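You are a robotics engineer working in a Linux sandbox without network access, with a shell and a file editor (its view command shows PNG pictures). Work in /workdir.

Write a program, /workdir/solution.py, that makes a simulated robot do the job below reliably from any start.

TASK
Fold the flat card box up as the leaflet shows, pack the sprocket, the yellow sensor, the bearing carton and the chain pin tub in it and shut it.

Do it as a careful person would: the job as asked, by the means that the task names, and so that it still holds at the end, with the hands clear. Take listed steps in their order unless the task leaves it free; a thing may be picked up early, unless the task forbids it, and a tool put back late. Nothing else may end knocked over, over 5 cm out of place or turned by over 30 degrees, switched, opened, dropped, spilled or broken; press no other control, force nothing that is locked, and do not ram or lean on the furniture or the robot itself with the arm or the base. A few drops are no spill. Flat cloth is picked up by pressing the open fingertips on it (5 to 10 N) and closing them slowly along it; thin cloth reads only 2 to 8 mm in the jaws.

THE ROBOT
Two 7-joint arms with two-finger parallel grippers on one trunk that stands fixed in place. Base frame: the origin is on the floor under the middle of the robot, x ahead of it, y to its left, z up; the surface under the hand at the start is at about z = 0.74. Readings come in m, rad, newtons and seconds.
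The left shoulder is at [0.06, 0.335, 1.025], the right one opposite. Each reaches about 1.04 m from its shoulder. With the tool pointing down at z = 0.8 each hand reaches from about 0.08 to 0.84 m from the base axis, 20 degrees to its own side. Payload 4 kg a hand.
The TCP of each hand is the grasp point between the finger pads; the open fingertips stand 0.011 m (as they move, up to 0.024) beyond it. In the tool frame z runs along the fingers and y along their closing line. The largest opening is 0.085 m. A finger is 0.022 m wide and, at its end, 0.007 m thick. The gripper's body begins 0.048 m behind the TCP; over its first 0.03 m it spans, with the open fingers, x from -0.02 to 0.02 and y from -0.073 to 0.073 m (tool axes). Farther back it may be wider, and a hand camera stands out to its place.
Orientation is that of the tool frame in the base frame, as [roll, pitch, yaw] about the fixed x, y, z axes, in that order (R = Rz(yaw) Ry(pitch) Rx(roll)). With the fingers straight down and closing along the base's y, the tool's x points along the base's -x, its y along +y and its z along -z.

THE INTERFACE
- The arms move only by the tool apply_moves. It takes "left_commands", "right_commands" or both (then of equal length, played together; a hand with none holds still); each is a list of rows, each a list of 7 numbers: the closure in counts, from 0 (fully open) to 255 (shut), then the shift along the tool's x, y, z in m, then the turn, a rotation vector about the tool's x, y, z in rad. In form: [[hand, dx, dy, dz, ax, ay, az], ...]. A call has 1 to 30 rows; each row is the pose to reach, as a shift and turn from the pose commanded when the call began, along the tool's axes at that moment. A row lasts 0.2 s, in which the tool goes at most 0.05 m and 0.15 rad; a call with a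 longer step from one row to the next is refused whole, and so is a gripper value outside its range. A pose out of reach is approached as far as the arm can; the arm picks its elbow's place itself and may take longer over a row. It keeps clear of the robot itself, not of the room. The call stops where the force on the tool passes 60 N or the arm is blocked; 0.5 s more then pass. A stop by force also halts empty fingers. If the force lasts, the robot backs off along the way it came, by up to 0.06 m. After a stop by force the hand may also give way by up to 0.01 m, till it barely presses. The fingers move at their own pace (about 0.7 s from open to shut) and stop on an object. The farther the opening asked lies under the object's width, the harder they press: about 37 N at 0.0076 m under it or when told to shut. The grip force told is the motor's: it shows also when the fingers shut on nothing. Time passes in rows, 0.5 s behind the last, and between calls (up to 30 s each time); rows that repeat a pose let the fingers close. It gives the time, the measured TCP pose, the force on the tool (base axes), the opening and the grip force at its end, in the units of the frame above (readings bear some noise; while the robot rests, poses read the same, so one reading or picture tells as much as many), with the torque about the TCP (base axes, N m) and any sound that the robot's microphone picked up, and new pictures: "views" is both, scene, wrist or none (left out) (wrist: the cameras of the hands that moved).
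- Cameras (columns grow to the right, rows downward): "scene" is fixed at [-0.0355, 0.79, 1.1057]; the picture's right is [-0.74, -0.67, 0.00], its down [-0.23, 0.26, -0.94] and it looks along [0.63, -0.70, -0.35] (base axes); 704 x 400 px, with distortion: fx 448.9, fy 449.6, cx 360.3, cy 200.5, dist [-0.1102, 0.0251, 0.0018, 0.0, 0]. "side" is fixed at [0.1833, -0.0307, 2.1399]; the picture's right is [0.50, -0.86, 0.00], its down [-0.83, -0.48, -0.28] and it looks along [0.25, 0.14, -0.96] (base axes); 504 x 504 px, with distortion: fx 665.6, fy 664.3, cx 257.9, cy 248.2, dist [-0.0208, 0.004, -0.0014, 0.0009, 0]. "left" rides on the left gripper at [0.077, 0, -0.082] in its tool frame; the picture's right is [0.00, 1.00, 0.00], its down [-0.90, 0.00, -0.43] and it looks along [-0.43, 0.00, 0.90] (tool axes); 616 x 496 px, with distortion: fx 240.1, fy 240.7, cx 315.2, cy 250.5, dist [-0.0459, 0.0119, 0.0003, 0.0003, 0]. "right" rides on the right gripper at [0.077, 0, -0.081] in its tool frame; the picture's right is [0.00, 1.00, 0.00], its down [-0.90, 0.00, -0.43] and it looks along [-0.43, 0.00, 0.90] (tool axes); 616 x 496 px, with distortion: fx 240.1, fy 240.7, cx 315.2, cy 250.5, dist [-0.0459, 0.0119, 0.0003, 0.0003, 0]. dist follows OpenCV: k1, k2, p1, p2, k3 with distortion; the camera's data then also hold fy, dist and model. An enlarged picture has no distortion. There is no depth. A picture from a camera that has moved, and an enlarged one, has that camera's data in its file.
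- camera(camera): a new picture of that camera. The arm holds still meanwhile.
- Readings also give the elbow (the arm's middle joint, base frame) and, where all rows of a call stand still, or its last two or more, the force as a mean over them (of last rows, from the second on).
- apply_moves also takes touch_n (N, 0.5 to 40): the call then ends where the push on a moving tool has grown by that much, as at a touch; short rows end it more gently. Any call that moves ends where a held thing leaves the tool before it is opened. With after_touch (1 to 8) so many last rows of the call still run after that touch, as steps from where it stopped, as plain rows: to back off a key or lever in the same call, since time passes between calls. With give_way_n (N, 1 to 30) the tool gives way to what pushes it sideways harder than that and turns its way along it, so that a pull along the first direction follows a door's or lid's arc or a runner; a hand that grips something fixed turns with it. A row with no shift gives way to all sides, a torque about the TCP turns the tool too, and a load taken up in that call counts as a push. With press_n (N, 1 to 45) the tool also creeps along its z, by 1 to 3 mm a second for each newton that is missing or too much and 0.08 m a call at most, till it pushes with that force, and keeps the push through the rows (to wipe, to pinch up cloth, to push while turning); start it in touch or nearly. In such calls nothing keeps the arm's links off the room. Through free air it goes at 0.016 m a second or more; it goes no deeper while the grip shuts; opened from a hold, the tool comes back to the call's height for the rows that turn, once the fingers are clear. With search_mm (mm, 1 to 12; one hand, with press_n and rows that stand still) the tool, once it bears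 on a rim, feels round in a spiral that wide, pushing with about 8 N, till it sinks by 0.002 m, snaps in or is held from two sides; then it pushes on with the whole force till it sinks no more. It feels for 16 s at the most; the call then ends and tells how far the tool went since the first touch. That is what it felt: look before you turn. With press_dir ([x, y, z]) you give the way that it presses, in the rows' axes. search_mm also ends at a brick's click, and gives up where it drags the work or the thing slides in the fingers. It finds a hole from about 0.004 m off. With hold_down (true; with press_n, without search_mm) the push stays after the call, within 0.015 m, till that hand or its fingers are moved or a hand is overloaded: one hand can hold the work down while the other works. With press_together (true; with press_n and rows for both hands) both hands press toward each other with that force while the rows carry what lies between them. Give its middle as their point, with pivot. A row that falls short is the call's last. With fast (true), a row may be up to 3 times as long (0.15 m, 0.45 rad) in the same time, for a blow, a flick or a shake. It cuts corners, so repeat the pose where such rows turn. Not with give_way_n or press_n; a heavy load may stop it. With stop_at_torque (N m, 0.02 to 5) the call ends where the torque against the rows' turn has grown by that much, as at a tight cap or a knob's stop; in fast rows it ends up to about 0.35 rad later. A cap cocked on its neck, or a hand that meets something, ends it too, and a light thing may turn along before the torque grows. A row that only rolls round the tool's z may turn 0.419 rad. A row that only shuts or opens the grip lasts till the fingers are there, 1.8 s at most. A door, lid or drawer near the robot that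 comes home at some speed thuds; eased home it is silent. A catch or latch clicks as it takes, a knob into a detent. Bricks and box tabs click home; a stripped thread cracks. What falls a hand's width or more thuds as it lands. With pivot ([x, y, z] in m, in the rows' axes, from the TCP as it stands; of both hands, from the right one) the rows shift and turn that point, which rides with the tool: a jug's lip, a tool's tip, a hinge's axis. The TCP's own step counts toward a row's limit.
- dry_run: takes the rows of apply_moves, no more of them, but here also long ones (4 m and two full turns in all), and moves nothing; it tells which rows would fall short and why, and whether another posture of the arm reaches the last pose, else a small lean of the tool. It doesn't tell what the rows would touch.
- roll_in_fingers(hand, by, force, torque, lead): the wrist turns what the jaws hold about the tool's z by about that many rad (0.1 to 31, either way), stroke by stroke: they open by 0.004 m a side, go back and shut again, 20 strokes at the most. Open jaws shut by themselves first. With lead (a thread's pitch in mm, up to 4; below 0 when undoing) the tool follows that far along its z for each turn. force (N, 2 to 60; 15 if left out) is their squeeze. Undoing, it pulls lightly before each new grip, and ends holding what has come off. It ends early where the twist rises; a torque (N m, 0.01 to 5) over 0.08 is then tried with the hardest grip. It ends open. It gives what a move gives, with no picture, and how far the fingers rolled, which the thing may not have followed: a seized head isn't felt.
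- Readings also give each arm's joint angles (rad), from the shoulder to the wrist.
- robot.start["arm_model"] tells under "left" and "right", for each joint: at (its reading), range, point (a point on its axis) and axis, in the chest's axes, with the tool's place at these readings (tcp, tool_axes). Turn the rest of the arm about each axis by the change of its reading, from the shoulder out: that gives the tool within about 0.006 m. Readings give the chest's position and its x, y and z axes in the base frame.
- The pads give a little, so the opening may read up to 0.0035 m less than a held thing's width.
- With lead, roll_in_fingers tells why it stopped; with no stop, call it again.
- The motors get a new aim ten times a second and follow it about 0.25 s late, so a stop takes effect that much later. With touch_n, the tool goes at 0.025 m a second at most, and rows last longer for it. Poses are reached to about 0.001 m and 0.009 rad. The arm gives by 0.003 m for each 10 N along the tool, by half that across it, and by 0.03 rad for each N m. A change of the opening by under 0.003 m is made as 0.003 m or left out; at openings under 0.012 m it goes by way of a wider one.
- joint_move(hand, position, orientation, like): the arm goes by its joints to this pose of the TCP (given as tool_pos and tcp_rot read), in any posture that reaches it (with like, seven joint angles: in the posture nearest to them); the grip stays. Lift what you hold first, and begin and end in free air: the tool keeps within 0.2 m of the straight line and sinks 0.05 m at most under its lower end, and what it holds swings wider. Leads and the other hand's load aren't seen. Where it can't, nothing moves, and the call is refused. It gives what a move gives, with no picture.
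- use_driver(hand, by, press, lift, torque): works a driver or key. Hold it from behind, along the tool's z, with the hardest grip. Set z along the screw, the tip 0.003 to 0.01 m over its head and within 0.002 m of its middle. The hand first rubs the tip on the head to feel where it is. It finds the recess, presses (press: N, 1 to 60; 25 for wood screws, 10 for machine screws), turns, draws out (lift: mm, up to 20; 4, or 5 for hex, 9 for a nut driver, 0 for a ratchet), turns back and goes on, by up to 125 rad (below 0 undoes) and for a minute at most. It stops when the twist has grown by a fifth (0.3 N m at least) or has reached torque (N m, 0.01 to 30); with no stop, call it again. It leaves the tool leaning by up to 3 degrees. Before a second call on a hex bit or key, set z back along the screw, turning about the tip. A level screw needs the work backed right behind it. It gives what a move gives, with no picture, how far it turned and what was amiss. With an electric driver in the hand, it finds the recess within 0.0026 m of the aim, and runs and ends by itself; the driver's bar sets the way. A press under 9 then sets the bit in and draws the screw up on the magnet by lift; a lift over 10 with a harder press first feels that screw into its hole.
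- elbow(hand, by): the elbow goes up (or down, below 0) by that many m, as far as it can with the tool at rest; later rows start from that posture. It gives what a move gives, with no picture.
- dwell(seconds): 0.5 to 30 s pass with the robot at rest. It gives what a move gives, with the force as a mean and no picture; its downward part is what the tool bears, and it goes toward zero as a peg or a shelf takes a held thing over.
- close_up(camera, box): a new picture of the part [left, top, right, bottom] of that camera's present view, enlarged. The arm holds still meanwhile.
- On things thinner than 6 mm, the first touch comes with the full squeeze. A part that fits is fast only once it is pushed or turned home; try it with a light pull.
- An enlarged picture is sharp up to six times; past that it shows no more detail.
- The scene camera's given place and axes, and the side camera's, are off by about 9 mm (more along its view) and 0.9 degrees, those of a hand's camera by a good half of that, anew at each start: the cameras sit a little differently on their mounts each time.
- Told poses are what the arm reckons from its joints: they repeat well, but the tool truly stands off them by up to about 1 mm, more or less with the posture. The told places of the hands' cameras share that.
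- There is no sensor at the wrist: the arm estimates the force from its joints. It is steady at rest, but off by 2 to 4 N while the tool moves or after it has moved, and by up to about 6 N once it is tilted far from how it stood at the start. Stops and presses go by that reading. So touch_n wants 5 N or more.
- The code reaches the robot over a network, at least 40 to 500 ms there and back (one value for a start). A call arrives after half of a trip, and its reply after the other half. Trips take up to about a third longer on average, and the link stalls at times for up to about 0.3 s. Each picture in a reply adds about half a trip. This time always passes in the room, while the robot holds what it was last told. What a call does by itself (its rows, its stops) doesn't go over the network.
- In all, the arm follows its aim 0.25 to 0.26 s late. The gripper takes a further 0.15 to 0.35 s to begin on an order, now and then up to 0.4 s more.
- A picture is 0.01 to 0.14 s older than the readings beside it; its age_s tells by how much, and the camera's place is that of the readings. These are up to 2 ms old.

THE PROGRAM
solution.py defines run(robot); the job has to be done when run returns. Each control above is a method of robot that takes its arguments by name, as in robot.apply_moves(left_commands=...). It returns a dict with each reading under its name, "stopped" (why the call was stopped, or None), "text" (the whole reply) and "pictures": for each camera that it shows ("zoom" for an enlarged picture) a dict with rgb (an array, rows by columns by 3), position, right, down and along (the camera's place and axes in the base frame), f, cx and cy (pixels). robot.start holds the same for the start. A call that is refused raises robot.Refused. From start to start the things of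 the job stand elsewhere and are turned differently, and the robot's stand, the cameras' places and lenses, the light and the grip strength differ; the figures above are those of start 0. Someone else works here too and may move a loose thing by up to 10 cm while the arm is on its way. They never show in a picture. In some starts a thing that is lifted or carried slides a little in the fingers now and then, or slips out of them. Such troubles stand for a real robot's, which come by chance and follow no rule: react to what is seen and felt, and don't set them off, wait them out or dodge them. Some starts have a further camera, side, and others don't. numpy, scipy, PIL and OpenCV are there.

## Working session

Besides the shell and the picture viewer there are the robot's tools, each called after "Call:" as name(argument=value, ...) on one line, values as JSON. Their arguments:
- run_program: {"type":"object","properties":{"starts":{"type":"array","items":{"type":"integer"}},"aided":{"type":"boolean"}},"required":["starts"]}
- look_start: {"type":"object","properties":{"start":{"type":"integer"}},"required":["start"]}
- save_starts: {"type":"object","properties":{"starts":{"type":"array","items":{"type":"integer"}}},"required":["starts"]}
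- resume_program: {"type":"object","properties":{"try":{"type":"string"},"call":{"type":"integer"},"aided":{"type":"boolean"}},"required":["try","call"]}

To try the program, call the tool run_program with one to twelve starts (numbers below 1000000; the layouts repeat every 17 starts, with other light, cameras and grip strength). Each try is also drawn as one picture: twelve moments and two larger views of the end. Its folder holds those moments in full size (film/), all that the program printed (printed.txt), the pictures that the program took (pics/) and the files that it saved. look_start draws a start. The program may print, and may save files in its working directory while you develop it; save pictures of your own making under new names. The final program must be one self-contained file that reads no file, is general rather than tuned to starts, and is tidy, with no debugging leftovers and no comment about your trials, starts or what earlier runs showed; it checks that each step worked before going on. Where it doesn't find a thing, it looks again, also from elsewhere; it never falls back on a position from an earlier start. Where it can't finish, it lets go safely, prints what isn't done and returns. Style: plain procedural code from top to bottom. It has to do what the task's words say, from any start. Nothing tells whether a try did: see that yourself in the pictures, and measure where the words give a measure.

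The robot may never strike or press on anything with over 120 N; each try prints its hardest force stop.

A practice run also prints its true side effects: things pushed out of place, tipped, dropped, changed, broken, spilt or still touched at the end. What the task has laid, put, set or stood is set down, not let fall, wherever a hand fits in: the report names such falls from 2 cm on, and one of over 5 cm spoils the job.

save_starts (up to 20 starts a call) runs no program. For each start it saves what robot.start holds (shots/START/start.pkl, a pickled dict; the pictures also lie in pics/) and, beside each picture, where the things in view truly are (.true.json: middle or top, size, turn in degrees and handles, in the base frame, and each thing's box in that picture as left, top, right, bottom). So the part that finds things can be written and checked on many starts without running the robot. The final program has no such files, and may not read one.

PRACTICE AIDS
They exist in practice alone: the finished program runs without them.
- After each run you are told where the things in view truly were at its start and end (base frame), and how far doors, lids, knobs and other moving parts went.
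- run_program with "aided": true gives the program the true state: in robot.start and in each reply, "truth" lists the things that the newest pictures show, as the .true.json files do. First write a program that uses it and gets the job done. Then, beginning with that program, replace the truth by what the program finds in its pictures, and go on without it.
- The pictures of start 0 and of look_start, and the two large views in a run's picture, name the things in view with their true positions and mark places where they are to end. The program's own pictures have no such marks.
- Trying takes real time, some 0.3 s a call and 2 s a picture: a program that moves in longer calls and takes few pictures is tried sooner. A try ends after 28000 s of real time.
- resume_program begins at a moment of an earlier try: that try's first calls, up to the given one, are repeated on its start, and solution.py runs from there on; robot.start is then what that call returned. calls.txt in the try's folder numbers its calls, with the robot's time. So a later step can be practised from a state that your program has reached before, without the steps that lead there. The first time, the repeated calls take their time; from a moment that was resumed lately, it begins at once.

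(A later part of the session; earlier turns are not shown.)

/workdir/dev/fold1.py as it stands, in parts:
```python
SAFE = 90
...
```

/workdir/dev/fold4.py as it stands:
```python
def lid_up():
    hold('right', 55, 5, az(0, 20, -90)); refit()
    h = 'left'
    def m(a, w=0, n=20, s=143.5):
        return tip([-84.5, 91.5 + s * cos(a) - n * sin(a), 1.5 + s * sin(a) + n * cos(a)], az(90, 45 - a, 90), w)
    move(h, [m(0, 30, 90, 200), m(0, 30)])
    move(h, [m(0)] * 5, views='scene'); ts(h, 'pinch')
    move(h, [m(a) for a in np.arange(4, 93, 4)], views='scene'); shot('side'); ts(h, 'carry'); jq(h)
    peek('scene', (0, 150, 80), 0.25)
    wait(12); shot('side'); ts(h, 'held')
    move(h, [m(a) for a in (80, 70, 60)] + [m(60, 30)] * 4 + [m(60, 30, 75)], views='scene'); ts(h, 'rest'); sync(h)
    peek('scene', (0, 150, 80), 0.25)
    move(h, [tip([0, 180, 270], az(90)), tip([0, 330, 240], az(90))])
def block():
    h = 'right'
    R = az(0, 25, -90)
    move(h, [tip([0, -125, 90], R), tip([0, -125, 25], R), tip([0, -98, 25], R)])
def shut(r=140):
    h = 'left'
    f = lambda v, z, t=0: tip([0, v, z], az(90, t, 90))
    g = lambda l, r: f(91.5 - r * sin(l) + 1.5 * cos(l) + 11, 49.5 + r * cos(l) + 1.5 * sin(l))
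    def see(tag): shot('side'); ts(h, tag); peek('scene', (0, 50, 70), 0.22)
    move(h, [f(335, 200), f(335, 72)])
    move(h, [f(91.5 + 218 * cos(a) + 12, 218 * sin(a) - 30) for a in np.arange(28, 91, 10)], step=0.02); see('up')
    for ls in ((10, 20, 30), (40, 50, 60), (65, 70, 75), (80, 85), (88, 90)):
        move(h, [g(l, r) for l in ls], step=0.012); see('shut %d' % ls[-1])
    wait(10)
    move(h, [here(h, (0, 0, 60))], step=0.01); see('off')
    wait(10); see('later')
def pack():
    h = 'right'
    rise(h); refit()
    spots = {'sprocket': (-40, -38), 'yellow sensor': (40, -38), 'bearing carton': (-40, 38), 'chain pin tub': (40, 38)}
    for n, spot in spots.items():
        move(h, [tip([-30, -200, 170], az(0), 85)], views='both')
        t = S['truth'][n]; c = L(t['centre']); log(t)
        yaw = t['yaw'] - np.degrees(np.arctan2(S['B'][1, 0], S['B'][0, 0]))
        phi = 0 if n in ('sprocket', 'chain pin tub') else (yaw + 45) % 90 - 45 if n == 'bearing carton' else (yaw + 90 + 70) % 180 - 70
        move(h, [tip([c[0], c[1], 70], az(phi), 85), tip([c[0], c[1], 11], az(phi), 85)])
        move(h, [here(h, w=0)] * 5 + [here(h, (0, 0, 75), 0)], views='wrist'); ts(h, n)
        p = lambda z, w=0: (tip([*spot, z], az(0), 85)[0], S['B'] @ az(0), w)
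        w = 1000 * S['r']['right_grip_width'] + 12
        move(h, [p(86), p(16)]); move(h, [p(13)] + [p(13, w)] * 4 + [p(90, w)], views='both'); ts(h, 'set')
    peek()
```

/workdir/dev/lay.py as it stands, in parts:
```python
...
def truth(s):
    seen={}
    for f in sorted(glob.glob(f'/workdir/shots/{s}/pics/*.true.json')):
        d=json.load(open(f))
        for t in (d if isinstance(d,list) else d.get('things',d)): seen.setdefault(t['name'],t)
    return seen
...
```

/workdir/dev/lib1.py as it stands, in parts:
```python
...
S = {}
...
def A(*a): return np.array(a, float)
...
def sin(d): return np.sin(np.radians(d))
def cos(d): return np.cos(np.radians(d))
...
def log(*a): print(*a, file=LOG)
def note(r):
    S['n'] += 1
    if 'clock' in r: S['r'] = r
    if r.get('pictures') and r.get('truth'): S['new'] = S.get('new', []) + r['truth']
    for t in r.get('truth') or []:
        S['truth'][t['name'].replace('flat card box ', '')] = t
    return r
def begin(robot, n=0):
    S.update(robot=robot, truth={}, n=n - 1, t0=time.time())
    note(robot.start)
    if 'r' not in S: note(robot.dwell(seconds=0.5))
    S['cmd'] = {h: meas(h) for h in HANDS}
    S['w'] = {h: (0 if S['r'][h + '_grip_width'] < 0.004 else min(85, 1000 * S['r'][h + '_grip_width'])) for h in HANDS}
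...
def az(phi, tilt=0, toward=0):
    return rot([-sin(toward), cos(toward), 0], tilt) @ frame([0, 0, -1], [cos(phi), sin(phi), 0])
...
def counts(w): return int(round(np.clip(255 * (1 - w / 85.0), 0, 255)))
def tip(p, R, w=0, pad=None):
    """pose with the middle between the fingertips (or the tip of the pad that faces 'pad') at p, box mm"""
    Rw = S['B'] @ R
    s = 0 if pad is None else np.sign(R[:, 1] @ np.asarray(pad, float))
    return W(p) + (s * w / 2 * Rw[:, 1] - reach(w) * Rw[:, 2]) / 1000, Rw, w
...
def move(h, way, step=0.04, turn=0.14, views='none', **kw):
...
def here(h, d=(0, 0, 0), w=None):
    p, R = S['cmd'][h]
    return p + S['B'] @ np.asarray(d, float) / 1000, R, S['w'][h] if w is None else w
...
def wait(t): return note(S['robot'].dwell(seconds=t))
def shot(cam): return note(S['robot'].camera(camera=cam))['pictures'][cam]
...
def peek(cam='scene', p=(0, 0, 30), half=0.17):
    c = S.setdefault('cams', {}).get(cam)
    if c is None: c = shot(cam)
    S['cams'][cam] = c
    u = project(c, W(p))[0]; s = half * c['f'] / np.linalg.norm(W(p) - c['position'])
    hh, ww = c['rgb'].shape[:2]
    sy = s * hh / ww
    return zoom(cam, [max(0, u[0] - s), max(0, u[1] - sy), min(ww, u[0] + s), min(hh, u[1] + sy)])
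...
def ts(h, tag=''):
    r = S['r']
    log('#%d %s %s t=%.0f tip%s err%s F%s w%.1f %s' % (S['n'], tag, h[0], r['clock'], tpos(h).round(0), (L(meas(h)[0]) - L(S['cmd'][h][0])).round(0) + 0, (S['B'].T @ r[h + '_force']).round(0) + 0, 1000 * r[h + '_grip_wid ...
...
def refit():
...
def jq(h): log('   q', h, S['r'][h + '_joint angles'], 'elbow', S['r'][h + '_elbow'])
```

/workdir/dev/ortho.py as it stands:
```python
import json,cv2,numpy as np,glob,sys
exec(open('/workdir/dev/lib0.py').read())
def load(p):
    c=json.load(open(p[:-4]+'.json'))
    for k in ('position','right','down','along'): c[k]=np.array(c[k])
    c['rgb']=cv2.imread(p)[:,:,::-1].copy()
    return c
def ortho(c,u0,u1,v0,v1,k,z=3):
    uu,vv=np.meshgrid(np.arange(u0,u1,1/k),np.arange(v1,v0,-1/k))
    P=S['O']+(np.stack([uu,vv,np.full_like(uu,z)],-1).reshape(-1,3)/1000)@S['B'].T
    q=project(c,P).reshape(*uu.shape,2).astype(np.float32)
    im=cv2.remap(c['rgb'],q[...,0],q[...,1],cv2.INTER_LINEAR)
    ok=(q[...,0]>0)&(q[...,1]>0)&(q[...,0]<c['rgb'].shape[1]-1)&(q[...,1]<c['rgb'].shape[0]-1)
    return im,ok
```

View /workdir/tmp/m.png

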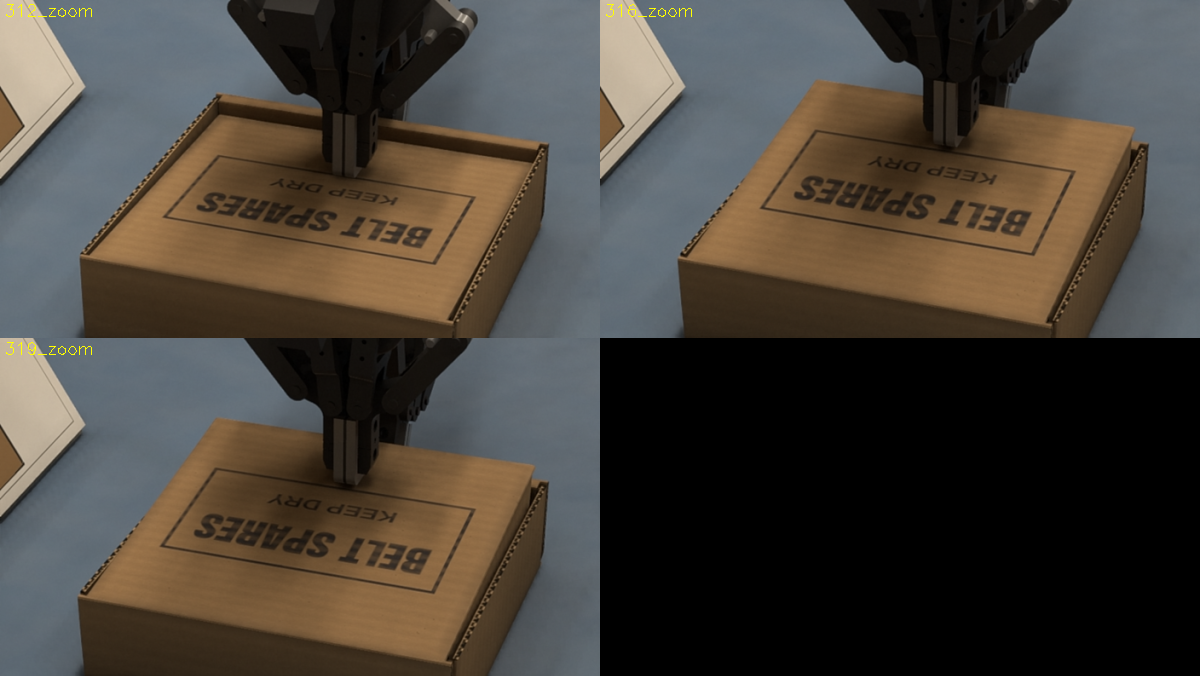

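```bash
cd /workdir && python3 - <<'E'
s=open('dev/fold4.py').read()
s=s.replace("np.arange(4, 93, 4)","np.arange(4, 85, 4)").replace("wait(12); shot('side'); ts(h, 'held')","wait(8)").replace("(80, 70, 60)] + [m(60, 30)] * 4 + [m(60, 30, 75)]","(70, 60, 50, 42)] + [m(42, 30)] * 4 + [m(42, 30, 75)]")
s=s.replace("(-40, -38), 'yellow sensor': (40, -38), 'bearing carton': (-40, 38), 'chain pin tub': (40, 38)","(-36, -28), 'yellow sensor': (40, -34), 'bearing carton': (-36, 42), 'chain pin tub': (36, 36)")
a=s.index('def shut'); b=s.index('def pack')
s=s[:a]+'''def both(ways, **kw):
    cmds = {}
    for h, way in ways.items():
        p0, R0 = S['cmd'][h]
        cmds[h + '_commands'] = [[counts(w), *map(float, R0.T @ (p - p0)), *map(float, Rot.from_matrix(R0.T @ R).as_rotvec())] for p, R, w in way]
        S['cmd'][h] = way[-1][:2]
    r = note(S['robot'].apply_moves(views='none', **cmds, **kw))
    if r['stopped'] or 'reach' in r['text']: log(r['text'][:300])
def shut(r=120):
    h = 'left'
    f = lambda v, z, t=0: tip([0, v, z], az(90, t, 90))
    g = lambda l, r: f(91.5 - r * sin(l) + 1.5 * cos(l) + 11, 49.5 + r * cos(l) + 1.5 * sin(l))
    def see(tag, h=h): shot('side'); shot('scene'); ts(h, tag); peek('scene', (0, -20, 70), 0.16)
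    move(h, [f(335, 200), f(335, 50)])
    move(h, [f(91.5 + 218 * cos(a) + 12, 218 * sin(a) - 45 + (a - 25) * 0.2) for a in np.arange(25, 91, 5)], step=0.02); shot('side'); ts(h, 'up')
    move(h, [g(l, np.interp(l, [0, 60], [140, r])) for l in np.arange(5, 68.1, 7)], step=0.012); see('shut 68')
    def t(b, tau, s=33):
        H = A(91.5 - 170.5 * cos(b), 49.5 + 170.5 * sin(b))
        p = H + s * A(-cos(tau - b), -sin(tau - b)) + 1.5 * A(-sin(tau - b), cos(tau - b))
        return tip([0, p[0] - 3.3, p[1] + 5.6], az(0, 60, -90))
    move('right', [here('right', (0, -40, 20)), tip([0, -130, 88], az(0, 60, -90))])
    move('right', [t(22, tau) for tau in range(50, 103, 13)], step=0.008); see('tuck', 'right'); jq('right')
    bs = np.linspace(22, 12, 8)
    both({'left': [g(90 - b, r) for b in bs], 'right': [t(b, 102, np.interp(b, [12, 22], [27, 33])) for b in bs]}); see('in', 'right')
    move('right', [here('right', (0, -40, 10))], step=0.008); see('free')
    move(h, [g(l, r) for l in (82, 86, 90)], step=0.004); see('down')
    wait(3)
    move(h, [here(h, (0, 0, 60))], step=0.01); see('off')
    wait(30); see('later')
'''+s[b:]
open('dev/fold4.py','w').write(s)
E
cat > dev/r1.py <<'E'
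def run(robot):
    begin(robot, 173); refit()
    h = 'left'; S['w'][h] = 42
    f = lambda r, z: tip([0, 310 + r, z], az(0, 8, 90), 42, [0, -1, 0])
    move(h, [f(52, 20), f(52, 2)])
    way = [f(40 * cos(a) - 1, np.clip(40 * sin(a) - 10, 2, 31)) for a in np.arange(15, 80, 10)]
    over = [f(31 * cos(a) + 1.5 * sin(a), 1.5 + 31 * sin(a) - 1.5 * cos(a)) for a in np.linspace(85, 115, 4)]
    move(h, way + over, step=0.012, views='scene'); ts(h, 'over')
    wait(8)
    move(h, over[::-1] + [f(32, 31), f(32, SAFE)], step=0.02, views='scene'); ts(h, 'rest')
    lid_up(); pack(); refit(); block(); shut()
E
./mk lib1 fold1 fold2 fold3 fold4 r1
```

```text
ok
```

Call:
resume_program(try="027_start4", call=173, aided=true)

```text
start 4: the program ran to its end; ended at 533 s after 79 calls; force stops 0; side effects: spares box lid is still touched; picture: runs/032_start4/film.png
truly, at the start (base frame, m): flat card box middle [0.468, 0.154, 0.741], turned -9.0 degrees; sprocket middle [0.304, -0.171, 0.752], turned 46.0 degrees; flat card box inside top [0.468, 0.156, 0.743], turned -9.0 degrees; yellow sensor middle [0.442, -0.372, 0.75], turned -66.0 degrees; bearing carton middle [0.439, -0.1, 0.75], turned -109.0 degrees; chain pin tub middle [0.403, -0.204, 0.753], turned 39.0 degrees; flat card box right side middle [0.583, 0.137, 0.741], turned to 0.0 degrees (shut 90.0, open 0.0); flat card box right front ear middle [0.565, 0.021, 0.741], turned to -0.0 degrees (shut 90.0, open 0.0); flat card box front wall middle [0.451, 0.04, 0.741], turned to -0.0 degrees (shut 90.0, open 0.0); leaflet middle [0.767, 0.11, 0.873], turned -92.0 degrees; flat card box wall top middle [0.447, 0.013, 0.741], turned to -0.0 degrees (shut 90.0, open 0.0); flat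 card box right back ear middle [0.599, 0.251, 0.741], turned to 0.0 degrees (shut 90.0, open 0.0); flat card box back wall middle [0.485, 0.269, 0.741], turned to -0.0 degrees (shut 90.0, open 0.0); flat card box inner wall middle [0.443, -0.014, 0.741], turned to 0.0 degrees (shut 90.0, open 0.0); flat card box left side middle [0.354, 0.172, 0.741], turned to 0.0 degrees (shut 90.0, open 0.0); flat card box left front ear middle [0.336, 0.055, 0.741], turned to -0.0 degrees (shut 90.0, open 0.0)
truly, at the end (base frame, m): flat card box middle [0.471, 0.088, 0.741], turned -4.0 degrees; sprocket middle [0.434, 0.062, 0.755], turned 46.0 degrees; flat card box inside top [0.471, 0.09, 0.743], turned -4.0 degrees; yellow sensor middle [0.507, 0.053, 0.753], turned -94.0 degrees; bearing carton middle [0.437, 0.133, 0.753], turned -94.0 degrees; chain pin tub middle [0.509, 0.123, 0.756], turned 38.0 degrees; flat card box lid flap middle [0.465, 0.01, 0.87], turned to -4.2 degrees (shut 90.0, open 0.0); flat card box lid middle [0.472, 0.106, 0.825], turned to 71.1 degrees (shut 90.0, open 0.0); flat card box wall top middle [0.464, 0.0, 0.789], turned to 91.0 degrees (shut 90.0, open 0.0); flat card box front wall middle [0.464, -0.003, 0.766], turned to 89.4 degrees (shut 90.0, open 0.0); flat card box inner wall middle [0.465, 0.004, 0.766], turned to 88.1 degrees (shut 90.0, open 0.0); flat card box left lid wing middle [0.384, 0.101, 0.809], turned to 89.5 degrees (shut 90.0, open 0.0); flat card box right lid wing middle [0.558, 0.089, 0.809], turned to 89.4 degrees (shut 90.0, open 0.0); flat card box left side middle [0.38, 0.095, 0.766], turned to 89.9 degrees (shut 90.0, open 0.0); flat card box right side middle [0.562, 0.082, 0.766], turned to 89.3 degrees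 (shut 90.0, open 0.0); flat card box back wall middle [0.478, 0.182, 0.766], turned to 84.5 degrees (shut 90.0, open 0.0)
truly, parts that move: flat card box right side turns from 90 (shut) to 0 (open) degrees: 0 at the start, 0 to 89.3 on the way, 89.3 at the end; flat card box right front ear turns from 90 (shut) to 0 (open) degrees: -0 at the start, -0 to 89.6 on the way, 89.6 at the end; flat card box front wall turns from 90 (shut) to 0 (open) degrees: -0 at the start, -0 to 89.4 on the way, 89.4 at the end; flat card box wall top turns from 90 (shut) to 0 (open) degrees: -0 at the start, -0 to 91.3 on the way, 91 at the end; flat card box right back ear turns from 90 (shut) to 0 (open) degrees: 0 at the start, 0 to 89.1 on the way, 86.3 at the end; flat card box back wall turns from 90 (shut) to 0 (open) degrees: -0 at the start, -0.2 to 84.5 on the way, 84.5 at the end; flat card box inner wall turns from 90 (shut) to 0 (open) degrees: 0 at the start, 0 to 88.1 on the way, 88.1 at the end; flat card box left side turns from 90 (shut) to 0 (open) degrees: 0 at the start, 0 to 90 on the way, 89.9 at the end
```

```bash
cd /workdir && ./lg | grep -v name; ./mos
```

```text
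runs/032_start4 14:32:20
#176 over l t=364 tip[-0 280 33] err[0 2 0] F[0 3 1] w42.5 IW=87.9 LBE=85.8 LLW=90.9 LS=90.0 LF=112.9 RBE=85.8 RLW=90.2 RS=89.3 |[-0 0 2] y-3 t0
#178 rest l t=376 tip[0 320 93] err[0 -1 0] F[2 0 1] w41.6 LF=66.5 |[-0 0 2] y-3 t0
#182 hold r t=382 tip[56 6 2] err[0 0 0] F[-8 -8 30] w0.0 
#185 pinch l t=388 tip[-85 235 21] err[-1 0 -1] F[-1 2 3] w2.9 FW=89.4 LLW=90.3 WT=91.3 |[1 2 1] y-3 t0
#187 carry l t=393 tip[-85 89 144] err[0 3 -2] F[2 1 -5] w3.3 BW=82.1 LBE=89.1 lid=3.3 RBE=89.0 |[2 3 1] y-3 t0
 q left [1.178, 0.684, 0.504, 1.688, 0.218, 1.272, -2.334] elbow [0.1692, 0.0841, 1.3489]
#191 rest l t=407 tip[-85 149 152] err[0 2 -2] F[0 -1 1] w29.9 BW=34.9 LBE=86.4 LLW=89.7 RBE=86.4 |[3 3 1] y-3 t0
#199 sprocket r t=419 tip[-150 -257 74] err[1 0 1] F[1 0 -1] w51.9 |[-0 -0 1] y-3 t0
#201 set r t=424 tip[-36 -27 84] err[0 1 1] F[0 0 0] w64.5 RFE=89.6 |[-0 -0 1] y-3 t0
#204 yellow sensor r t=434 tip[-1 -450 72] err[1 1 -1] F[0 -2 -1] w31.9 |[-0 -0 1] y-3 t0
#206 set r t=440 tip[41 -34 79] err[1 0 0] F[-2 0 0] w44.0 |[-0 -1 1] y-4 t0
#209 bearing carton r t=448 tip[-19 -179 74] err[1 0 0] F[0 0 0] w51.9 |[-0 -1 1] y-4 t0
#211 set r t=452 tip[-36 42 84] err[0 0 1] F[0 1 -2] w64.5 |[-0 -1 1] y-4 t0
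#214 chain pin tub r t=461 tip[-50 -285 73] err[1 0 0] F[0 0 0] w47.5 |[-0 -1 1] y-4 t0
#216 set r t=466 tip[37 36 84] err[1 0 2] F[-1 0 0] w59.2 |[-0 -1 1] y-4 t0
#222 up l t=476 tip[-1 103 187] err[-1 0 1] F[0 1 1] w0.0 lid=7.1 |[1 3 1] y-4 t0
#225 shut 68 l t=480 tip[-1 -9 97] err[-1 -1 1] F[0 -1 3] w0.0 lid=69.5 LF=-25.4 RLW=89.5 |[2 11 1] y-4 t0
#230 tuck r t=486 tip[1 -76 86] err[1 1 0] F[0 -1 2] w0.0 lid=68.5 LF=-4.5 |[2 11 1] y-4 t0
 q right [-0.559, 1.257, -1.066, 2.044, -0.574, 0.122, 0.564] elbow [0.3931, -0.549, 1.16]
#234 in r t=490 tip[0 -79 63] err[1 1 0] F[-3 -1 2] w0.0 lid=77.7 LF=-5.3 |[2 11 1] y-4 t0
#238 free l t=492 tip[-0 -15 77] err[0 0 1] F[1 0 2] w0.0 LF=-4.5 |[2 11 1] y-4 t0
#242 down l t=495 tip[-1 -18 53] err[-1 -1 2] F[1 0 3] w0.0 lid=88.6 |[2 11 1] y-4 t0
#247 off l t=501 tip[-0 -17 112] err[0 0 1] F[0 0 0] w0.0 lid=71.1 |[2 11 1] y-4 t0
#251 later l t=533 tip[-0 -17 112] err[0 0 1] F[1 0 1] w0.0 |[2 11 1] y-4 t0
222_scene 223_scene 225_scene 227_scene 232_scene 234_scene 235_scene 236_side 237_scene 238_zoom 240_scene 241_zoom 245_scene 246_right 246_scene 248_right 250_right 250_scene 251_right 251_scene 253_right 255_right 255_scene 256_right 256_scene 258_right 260_right 260_scene 261_right 261_scene 263_right 265_right 265_scene 266_zoom 267_scene 271_side 273_side 274_scene 275_zoom 278_side 279_scene 280_zoom 282_side 283_scene 284_zoom 286_side 287_scene 288_zoom 290_side 291_scene 292_zoom 295_side 296_scene 297_zoom 300_side 301_scene 302_zoom 
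```

View /workdir/tmp/m.png

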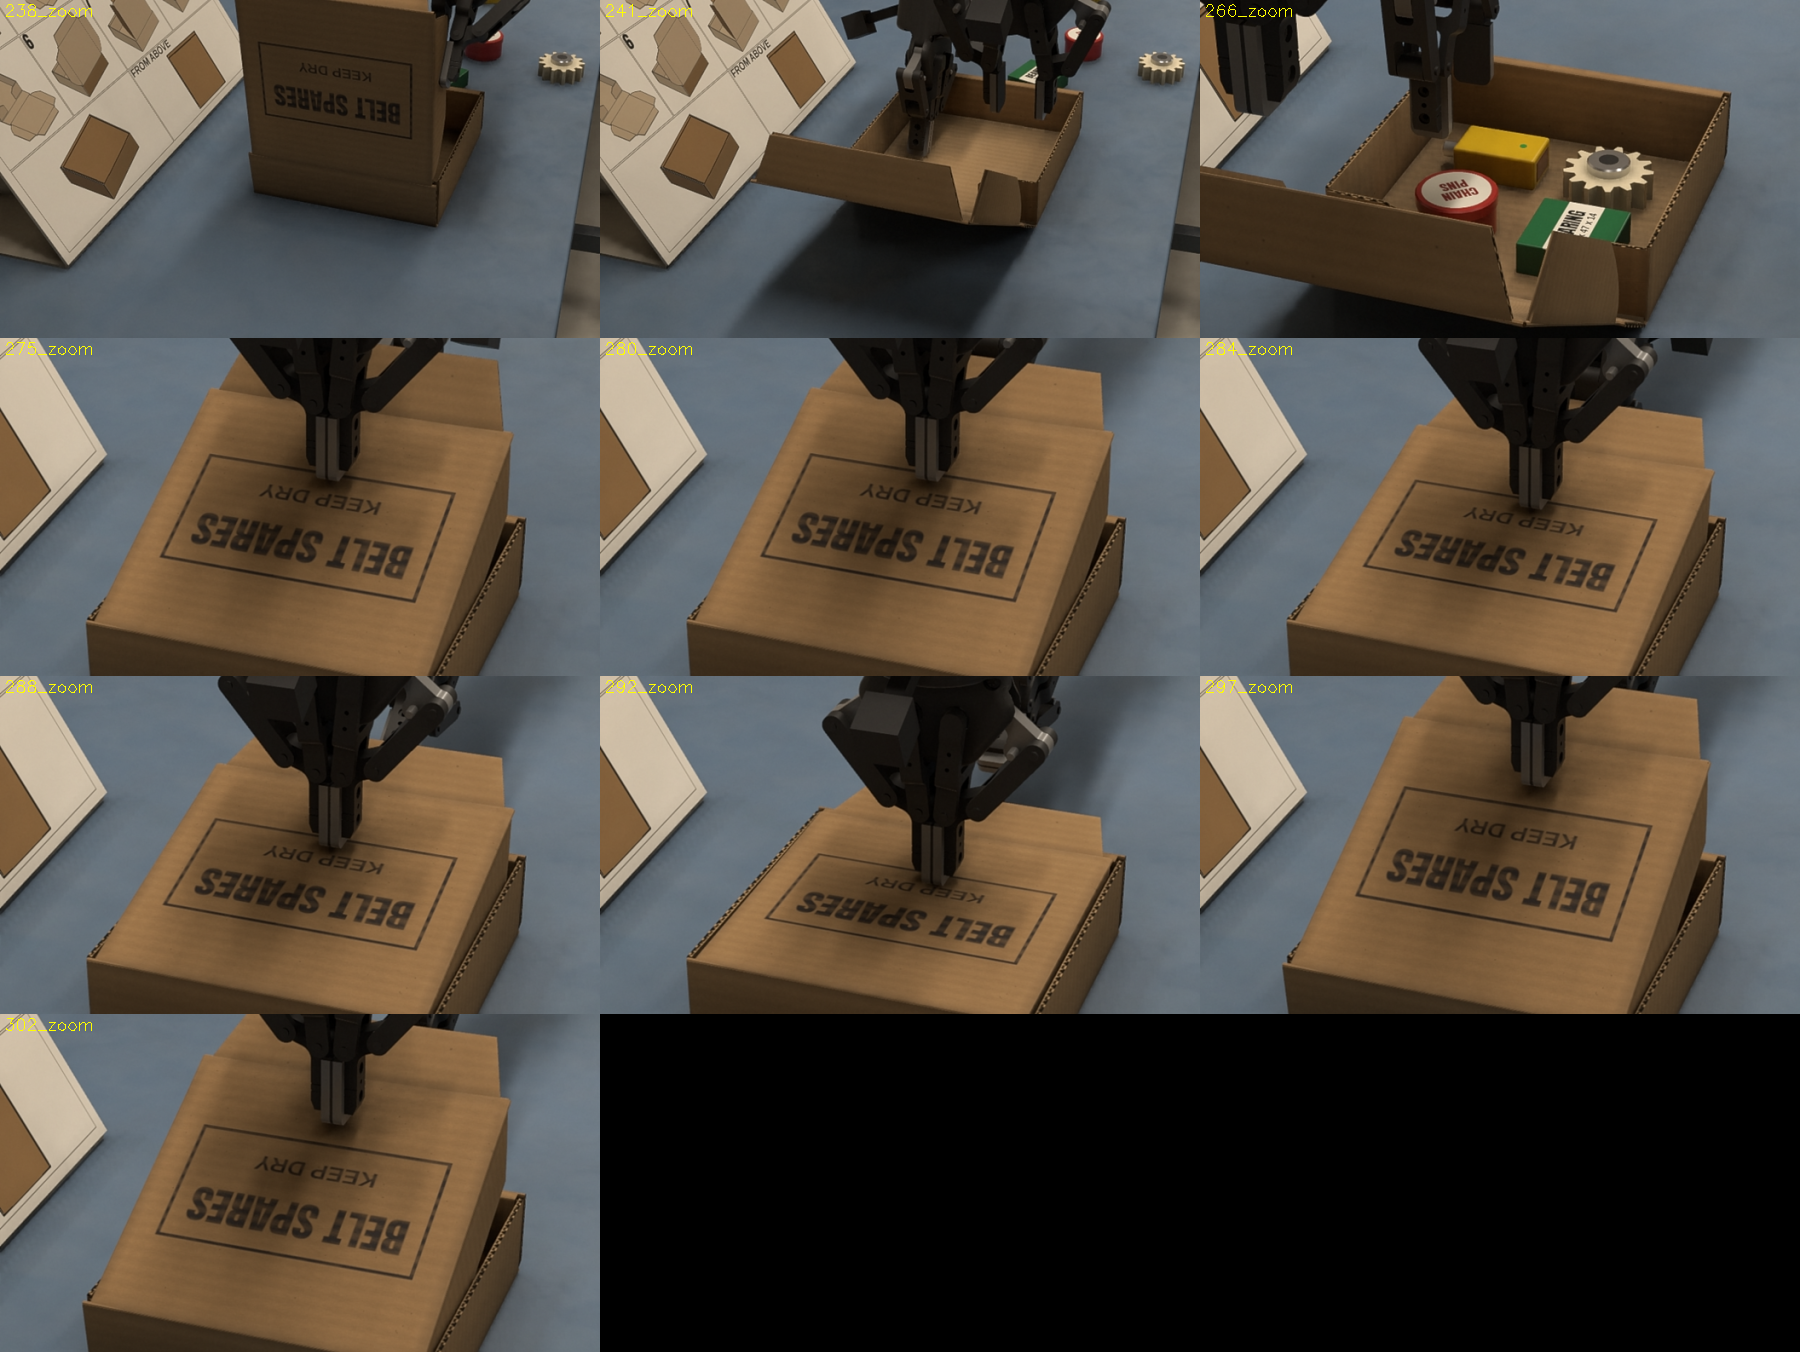

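```bash
cd /workdir && python3 - <<'E'
s=open('dev/fold4.py').read()
s=s.replace("""    R = az(0, 25, -90)
    move(h, [tip([0, -125, 90], R), tip([0, -125, 25], R), tip([0, -98, 25], R)])""","""    R = az(0, 60, -90)
    move(h, [tip([0, -125, 90], R), tip([0, -125, 33], R), tip([0, -97.5, 33], R)])""")
s=s.replace("[here('right', (0, -40, 20)), tip([0, -130, 88], az(0, 60, -90))]","[here('right', (0, -25, 5)), tip([0, -125, 88], az(0, 60, -90))]")
open('dev/fold4.py','w').write(s)
E
cat > dev/r1.py <<'E'
def run(robot):
    begin(robot, 216); refit(); block(); shut()
E
./mk lib1 fold1 fold2 fold3 fold4 r1
```

```text
ok
```

Call:
resume_program(try="032_start4", call=216, aided=true)

```text
start 4: the program ran to its end; ended at 534 s after 36 calls; force stops 0; side effects: none; picture: runs/033_start4/film.png
truly, at the start (base frame, m): flat card box middle [0.468, 0.154, 0.741], turned -9.0 degrees; sprocket middle [0.304, -0.171, 0.752], turned 46.0 degrees; flat card box inside top [0.468, 0.156, 0.743], turned -9.0 degrees; yellow sensor middle [0.442, -0.372, 0.75], turned -66.0 degrees; bearing carton middle [0.439, -0.1, 0.75], turned -109.0 degrees; chain pin tub middle [0.403, -0.204, 0.753], turned 39.0 degrees; flat card box right side middle [0.583, 0.137, 0.741], turned to 0.0 degrees (shut 90.0, open 0.0); flat card box right front ear middle [0.565, 0.021, 0.741], turned to -0.0 degrees (shut 90.0, open 0.0); flat card box front wall middle [0.451, 0.04, 0.741], turned to -0.0 degrees (shut 90.0, open 0.0); leaflet middle [0.767, 0.11, 0.873], turned -92.0 degrees; flat card box wall top middle [0.447, 0.013, 0.741], turned to -0.0 degrees (shut 90.0, open 0.0); flat card box right back ear middle [0.599, 0.251, 0.741], turned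 to 0.0 degrees (shut 90.0, open 0.0); flat card box back wall middle [0.485, 0.269, 0.741], turned to -0.0 degrees (shut 90.0, open 0.0); flat card box inner wall middle [0.443, -0.014, 0.741], turned to 0.0 degrees (shut 90.0, open 0.0); flat card box left side middle [0.354, 0.172, 0.741], turned to 0.0 degrees (shut 90.0, open 0.0); flat card box left front ear middle [0.336, 0.055, 0.741], turned to -0.0 degrees (shut 90.0, open 0.0)
truly, at the end (base frame, m): flat card box middle [0.468, 0.077, 0.741], turned -4.0 degrees; flat card box wall top middle [0.463, -0.012, 0.789], turned to 91.2 degrees (shut 90.0, open 0.0); flat card box front wall middle [0.463, -0.015, 0.766], turned to 89.4 degrees (shut 90.0, open 0.0); flat card box inner wall middle [0.463, -0.008, 0.766], turned to 88.0 degrees (shut 90.0, open 0.0); flat card box lid flap middle [0.463, -0.003, 0.769], turned to 86.8 degrees (shut 90.0, open 0.0); flat card box lid middle [0.469, 0.084, 0.789], turned to 92.8 degrees (shut 90.0, open 0.0); flat card box left lid wing middle [0.382, 0.086, 0.77], turned to 89.7 degrees (shut 90.0, open 0.0); flat card box right lid wing middle [0.556, 0.075, 0.77], turned to 89.6 degrees (shut 90.0, open 0.0); flat card box left side middle [0.377, 0.083, 0.766], turned to 89.9 degrees (shut 90.0, open 0.0); flat card box right side middle [0.56, 0.071, 0.766], turned to 89.3 degrees (shut 90.0, open 0.0); flat card box back wall middle [0.474, 0.169, 0.766], turned to 87.4 degrees (shut 90.0, open 0.0); flat card box left back ear middle [0.409, 0.169, 0.765], turned to 89.4 degrees (shut 90.0, open 0.0); flat card box right back ear middle [0.538, 0.161, 0.766], turned to 89.4 degrees (shut 90.0, open 0.0); leaflet middle [0.767, 0.11, 0.873], turned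 -92.0 degrees
truly, parts that move: flat card box right side turns from 90 (shut) to 0 (open) degrees: 0 at the start, 0 to 89.3 on the way, 89.3 at the end; flat card box right front ear turns from 90 (shut) to 0 (open) degrees: -0 at the start, -0 to 89.6 on the way, 89.6 at the end; flat card box front wall turns from 90 (shut) to 0 (open) degrees: -0 at the start, -0 to 89.4 on the way, 89.4 at the end; flat card box wall top turns from 90 (shut) to 0 (open) degrees: -0 at the start, -0 to 91.3 on the way, 91.2 at the end; flat card box right back ear turns from 90 (shut) to 0 (open) degrees: 0 at the start, 0 to 89.4 on the way, 89.4 at the end; flat card box back wall turns from 90 (shut) to 0 (open) degrees: -0 at the start, -0.2 to 87.4 on the way, 87.4 at the end; flat card box inner wall turns from 90 (shut) to 0 (open) degrees: 0 at the start, 0 to 88 on the way, 88 at the end; flat card box left side turns from 90 (shut) to 0 (open) degrees: 0 at the start, 0 to 90 on the way, 89.9 at the end
```

```bash
cd /workdir && ./lg | grep -v name; ./mos
```

```text
runs/033_start4 14:38:02
#221 up l t=476 tip[-1 104 186] err[-1 1 0] F[2 1 2] w0.0 BW=34.5 FW=89.4 IW=87.9 LBE=86.4 LLW=89.7 LS=89.9 lid=7.2 LF=66.7 RBE=86.4 RFE=89.6 RLW=90.2 RS=89.3 WT=91.2 |[-0 -0 1] y-4 t0
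#224 shut 68 l t=481 tip[-2 -7 95] err[-2 1 -1] F[1 -1 2] w0.0 lid=67.2 |[-0 -0 1] y-4 t0
#230 tuck r t=486 tip[1 -78 86] err[1 0 -1] F[-2 -4 1] w0.0 lid=70.8 LF=95.6 |[-0 -0 1] y-4 t0
 q right [-0.557, 1.248, -1.059, 2.042, -0.574, 0.126, 0.553] elbow [0.3931, -0.547, 1.164]
#234 in r t=489 tip[0 -81 62] err[0 -1 -1] F[0 -1 1] w0.0 lid=81.9 LF=93.2 |[-0 -0 1] y-4 t0
#238 free l t=492 tip[-1 -13 75] err[-1 1 -1] F[1 0 3] w0.0 LF=90.7 |[-0 -0 1] y-4 t0
#242 down l t=495 tip[-1 -16 50] err[-1 2 -1] F[1 0 3] w0.0 lid=92.8 LF=86.8 RLW=89.6 |[-0 -0 1] y-4 t0
#247 off l t=502 tip[-1 -16 110] err[-1 1 -1] F[1 0 0] w0.0 |[-0 -0 1] y-4 t0
#251 later l t=533 tip[-1 -16 110] err[-1 1 -1] F[1 0 0] w0.0 |[-0 -0 1] y-4 t0
271_right 271_scene 272_scene 276_side 278_side 279_scene 280_scene 281_zoom 284_side 285_scene 286_zoom 288_side 289_scene 290_zoom 292_side 293_scene 294_zoom 296_side 297_scene 298_zoom 301_side 302_scene 303_zoom 306_side 307_scene 308_zoom 
```

View /workdir/tmp/m.png

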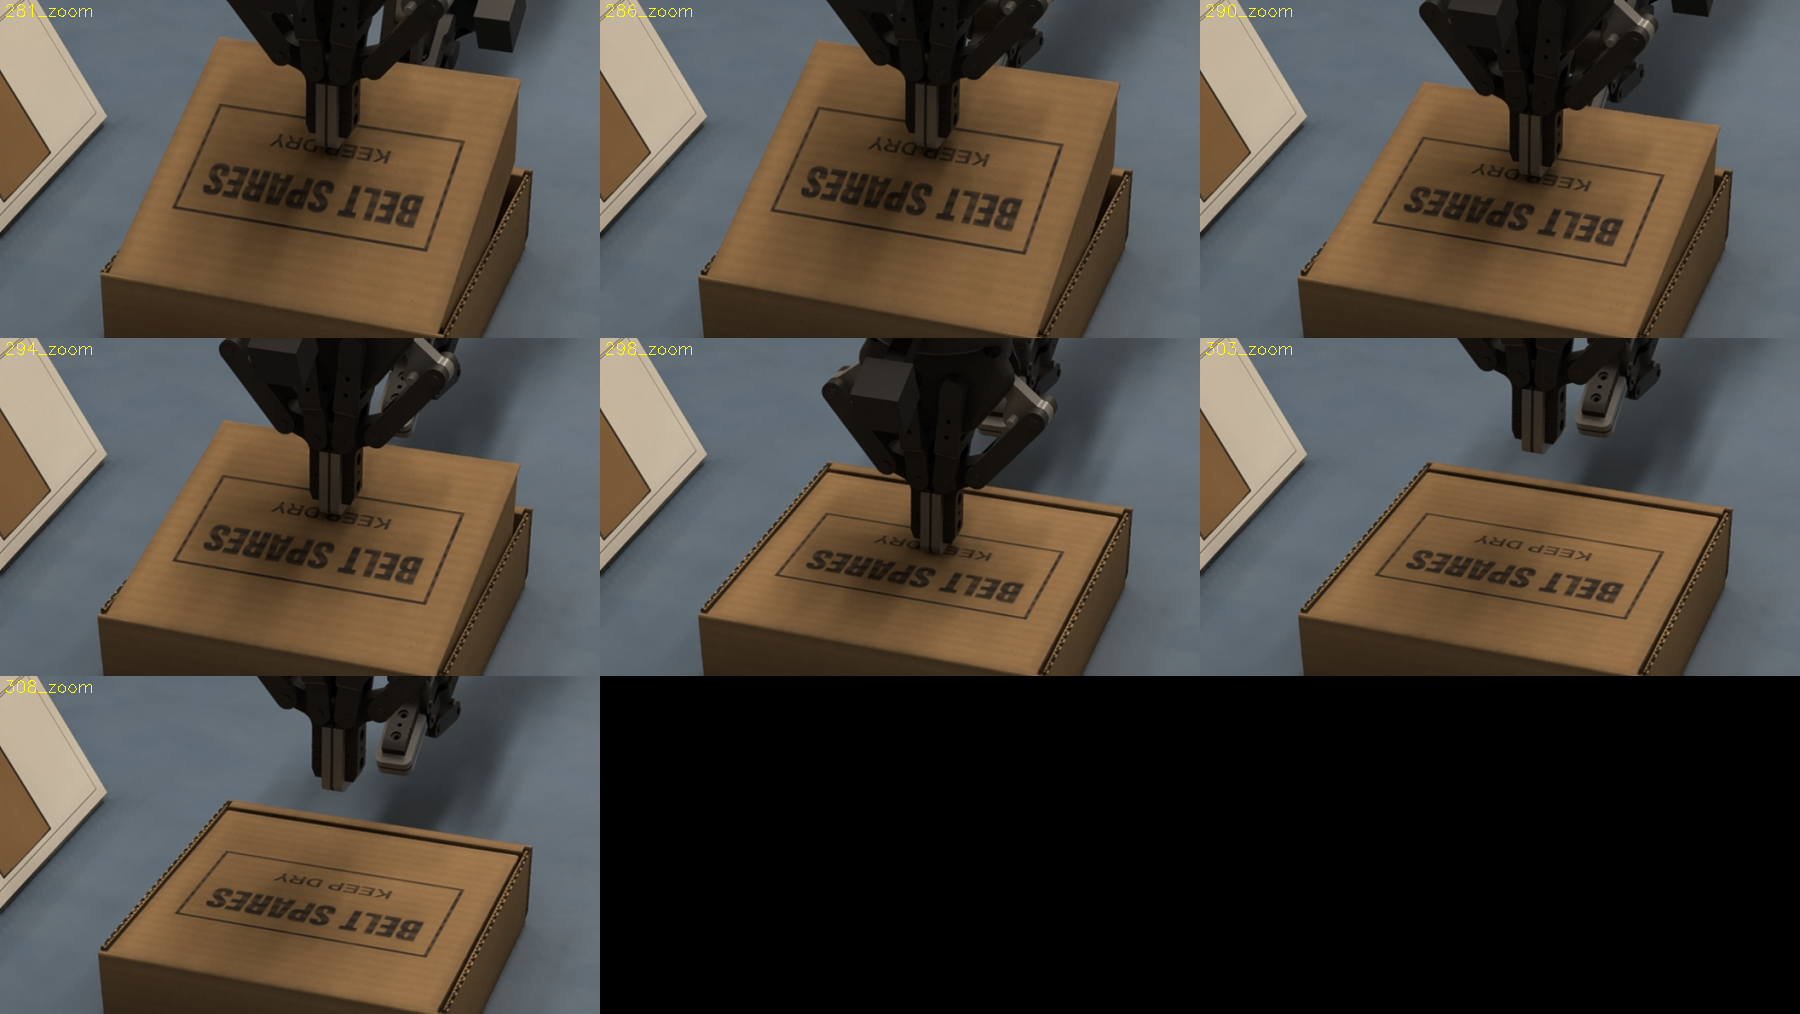

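```bash
cd /workdir && python3 - <<'E'
import sys,pickle,numpy as np,cv2,collections; sys.path.insert(0,'dev')
from lay import truth
sz=collections.defaultdict(set)
for s in range(17):
    for n,t in truth(s).items():
        if 'size' in t: sz[n].add(tuple(t['size']))
    d=pickle.load(open(f'shots/{s}/start.pkl','rb'))
    c=d['pictures']['scene']
    print(s,np.round(d['left_tool_pos'],2),np.round(d['right_tool_pos'],2),np.round(c['position'],2),c['rgb'].shape[:2],[ (d['pictures'][h]['rgb'].shape[:2],round(d['pictures'][h]['f'])) for h in ('left','right')], 'side' in d['pictures'])
for n,v in sz.items(): print(n,v)
print([k for k in d], {k:(v if k!='rgb' else 0) for k,v in d['pictures']['left'].items()})
ims=[cv2.resize(cv2.imread(f'shots/{s}/pics/000_{h}.png'),(462,372)) for s,h in ((0,'left'),(2,'right'),(6,'left'),(8,'right'),(11,'left'),(12,'right'))]
cv2.imwrite('tmp/m.png',np.vstack([np.hstack(ims[:3]),np.hstack(ims[3:])]))
E
```

```text
0 [0.43 0.15 1.05] [ 0.49 -0.23  0.99] [-0.04  0.79  1.11] (400, 704) [((496, 616), 240), ((496, 616), 240)] True
1 [0.52 0.15 1.01] [ 0.47 -0.28  1.06] [-0.05  0.81  1.09] (400, 704) [((496, 616), 240), ((496, 616), 240)] True
2 [0.44 0.14 1.05] [ 0.49 -0.24  1.01] [-0.09  0.84  1.15] (400, 704) [((496, 616), 240), ((496, 616), 240)] True
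3 [0.51 0.2  1.  ] [ 0.48 -0.25  1.05] [-0.12  0.86  1.05] (400, 704) [((496, 616), 240), ((496, 616), 240)] True
4 [0.53 0.13 1.01] [ 0.52 -0.35  0.97] [0.25 0.9  1.27] (400, 704) [((496, 616), 240), ((496, 616), 240)] True
5 [0.46 0.05 1.  ] [ 0.55 -0.44  1.03] [ 0.11 -0.9   1.12] (400, 704) [((496, 616), 240), ((496, 616), 240)] True
6 [0.52 0.16 0.99] [ 0.5  -0.21  1.01] [ 0.16 -0.81  1.05] (400, 704) [((496, 616), 240), ((496, 616), 240)] True
7 [0.51 0.2  1.04] [ 0.55 -0.29  0.98] [ 0.05 -1.09  1.19] (400, 704) [((496, 616), 240), ((496, 616), 240)] True
8 [0.38 0.01 0.99] [ 0.51 -0.37  1.04] [0.04 0.76 1.22] (400, 704) [((496, 616), 240), ((496, 616), 240)] True
9 [0.44 0.12 1.05] [ 0.5  -0.21  1.06] [-0.05  0.81  1.23] (400, 704) [((496, 616), 240), ((496, 616), 240)] True
10 [0.54 0.31 1.  ] [ 0.53 -0.12  1.02] [ 0.2  -0.56  1.18] (400, 704) [((496, 616), 240), ((496, 616), 240)] True
11 [0.53 0.33 0.99] [ 0.5  -0.33  0.98] [-0.19  0.95  1.08] (400, 704) [((496, 616), 240), ((496, 616), 240)] True
12 [0.5  0.33 1.02] [ 0.37 -0.05  1.04] [-0.17  0.86  1.21] (400, 704) [((496, 616), 240), ((496, 616), 240)] True
13 [0.48 0.25 1.03] [ 0.55 -0.25  0.98] [0.17 0.96 1.26] (400, 704) [((496, 616), 240), ((496, 616), 240)] True
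14 [0.47 0.27 1.04] [ 0.51 -0.18  0.98] [0.07 0.96 1.16] (400, 704) [((496, 616), 240), ((496, 616), 240)] True
15 [0.53 0.24 0.99] [ 0.5  -0.21  0.97] [-0.05  0.87  1.12] (400, 704) [((496, 616), 240), ((496, 616), 240)] True
16 [0.54 0.04 1.06] [ 0.53 -0.36  1.  ] [-0.03  0.88  1.08] (400, 704) [((496, 616), 240), ((496, 616), 240)] True
flat card box {(0.183, 0.183, 0.003)}
sprocket {(0.052, 0.053, 0.024)}
flat card box inside {(0.156, 0.146)}
yellow sensor {(0.032, 0.063, 0.021)}
bearing carton {(0.052, 0.052, 0.02)}
chain pin tub {(0.048, 0.048, 0.027)}
leaflet {(0.42, 0.193, 0.265)}
['stopped', 'text', 'clock', 'left_tool_pos', 'left_tcp_rot', 'left_force', 'left_torque', 'left_grip_width', 'left_grip_force', 'left_joint angles', 'left_elbow', 'right_tool_pos', 'right_tcp_rot', 'right_force', 'right_torque', 'right_grip_width', 'right_grip_force', 'right_joint angles', 'right_elbow', 'chest position', 'chest axes', 'pictures', 'arm_model'] {'position': array([0.4655, 0.0444, 1.143 ]), 'right': array([-2.e-03,  1.e+00, -9.e-04]), 'down': array([0.9026, 0.0022, 0.4307]), 'along': array([ 0.4307,  0.    , -0.9026]), 'f': 240.1, 'cx': 315.2, 'cy': 250.5, 'fy': 240.7, 'dist': array([-0.0459,  0.0119,  0.0003,  0.0003,  0.    ]), 'model': 'radial', 'age_s': 0.035, 'rgb': 0}
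```

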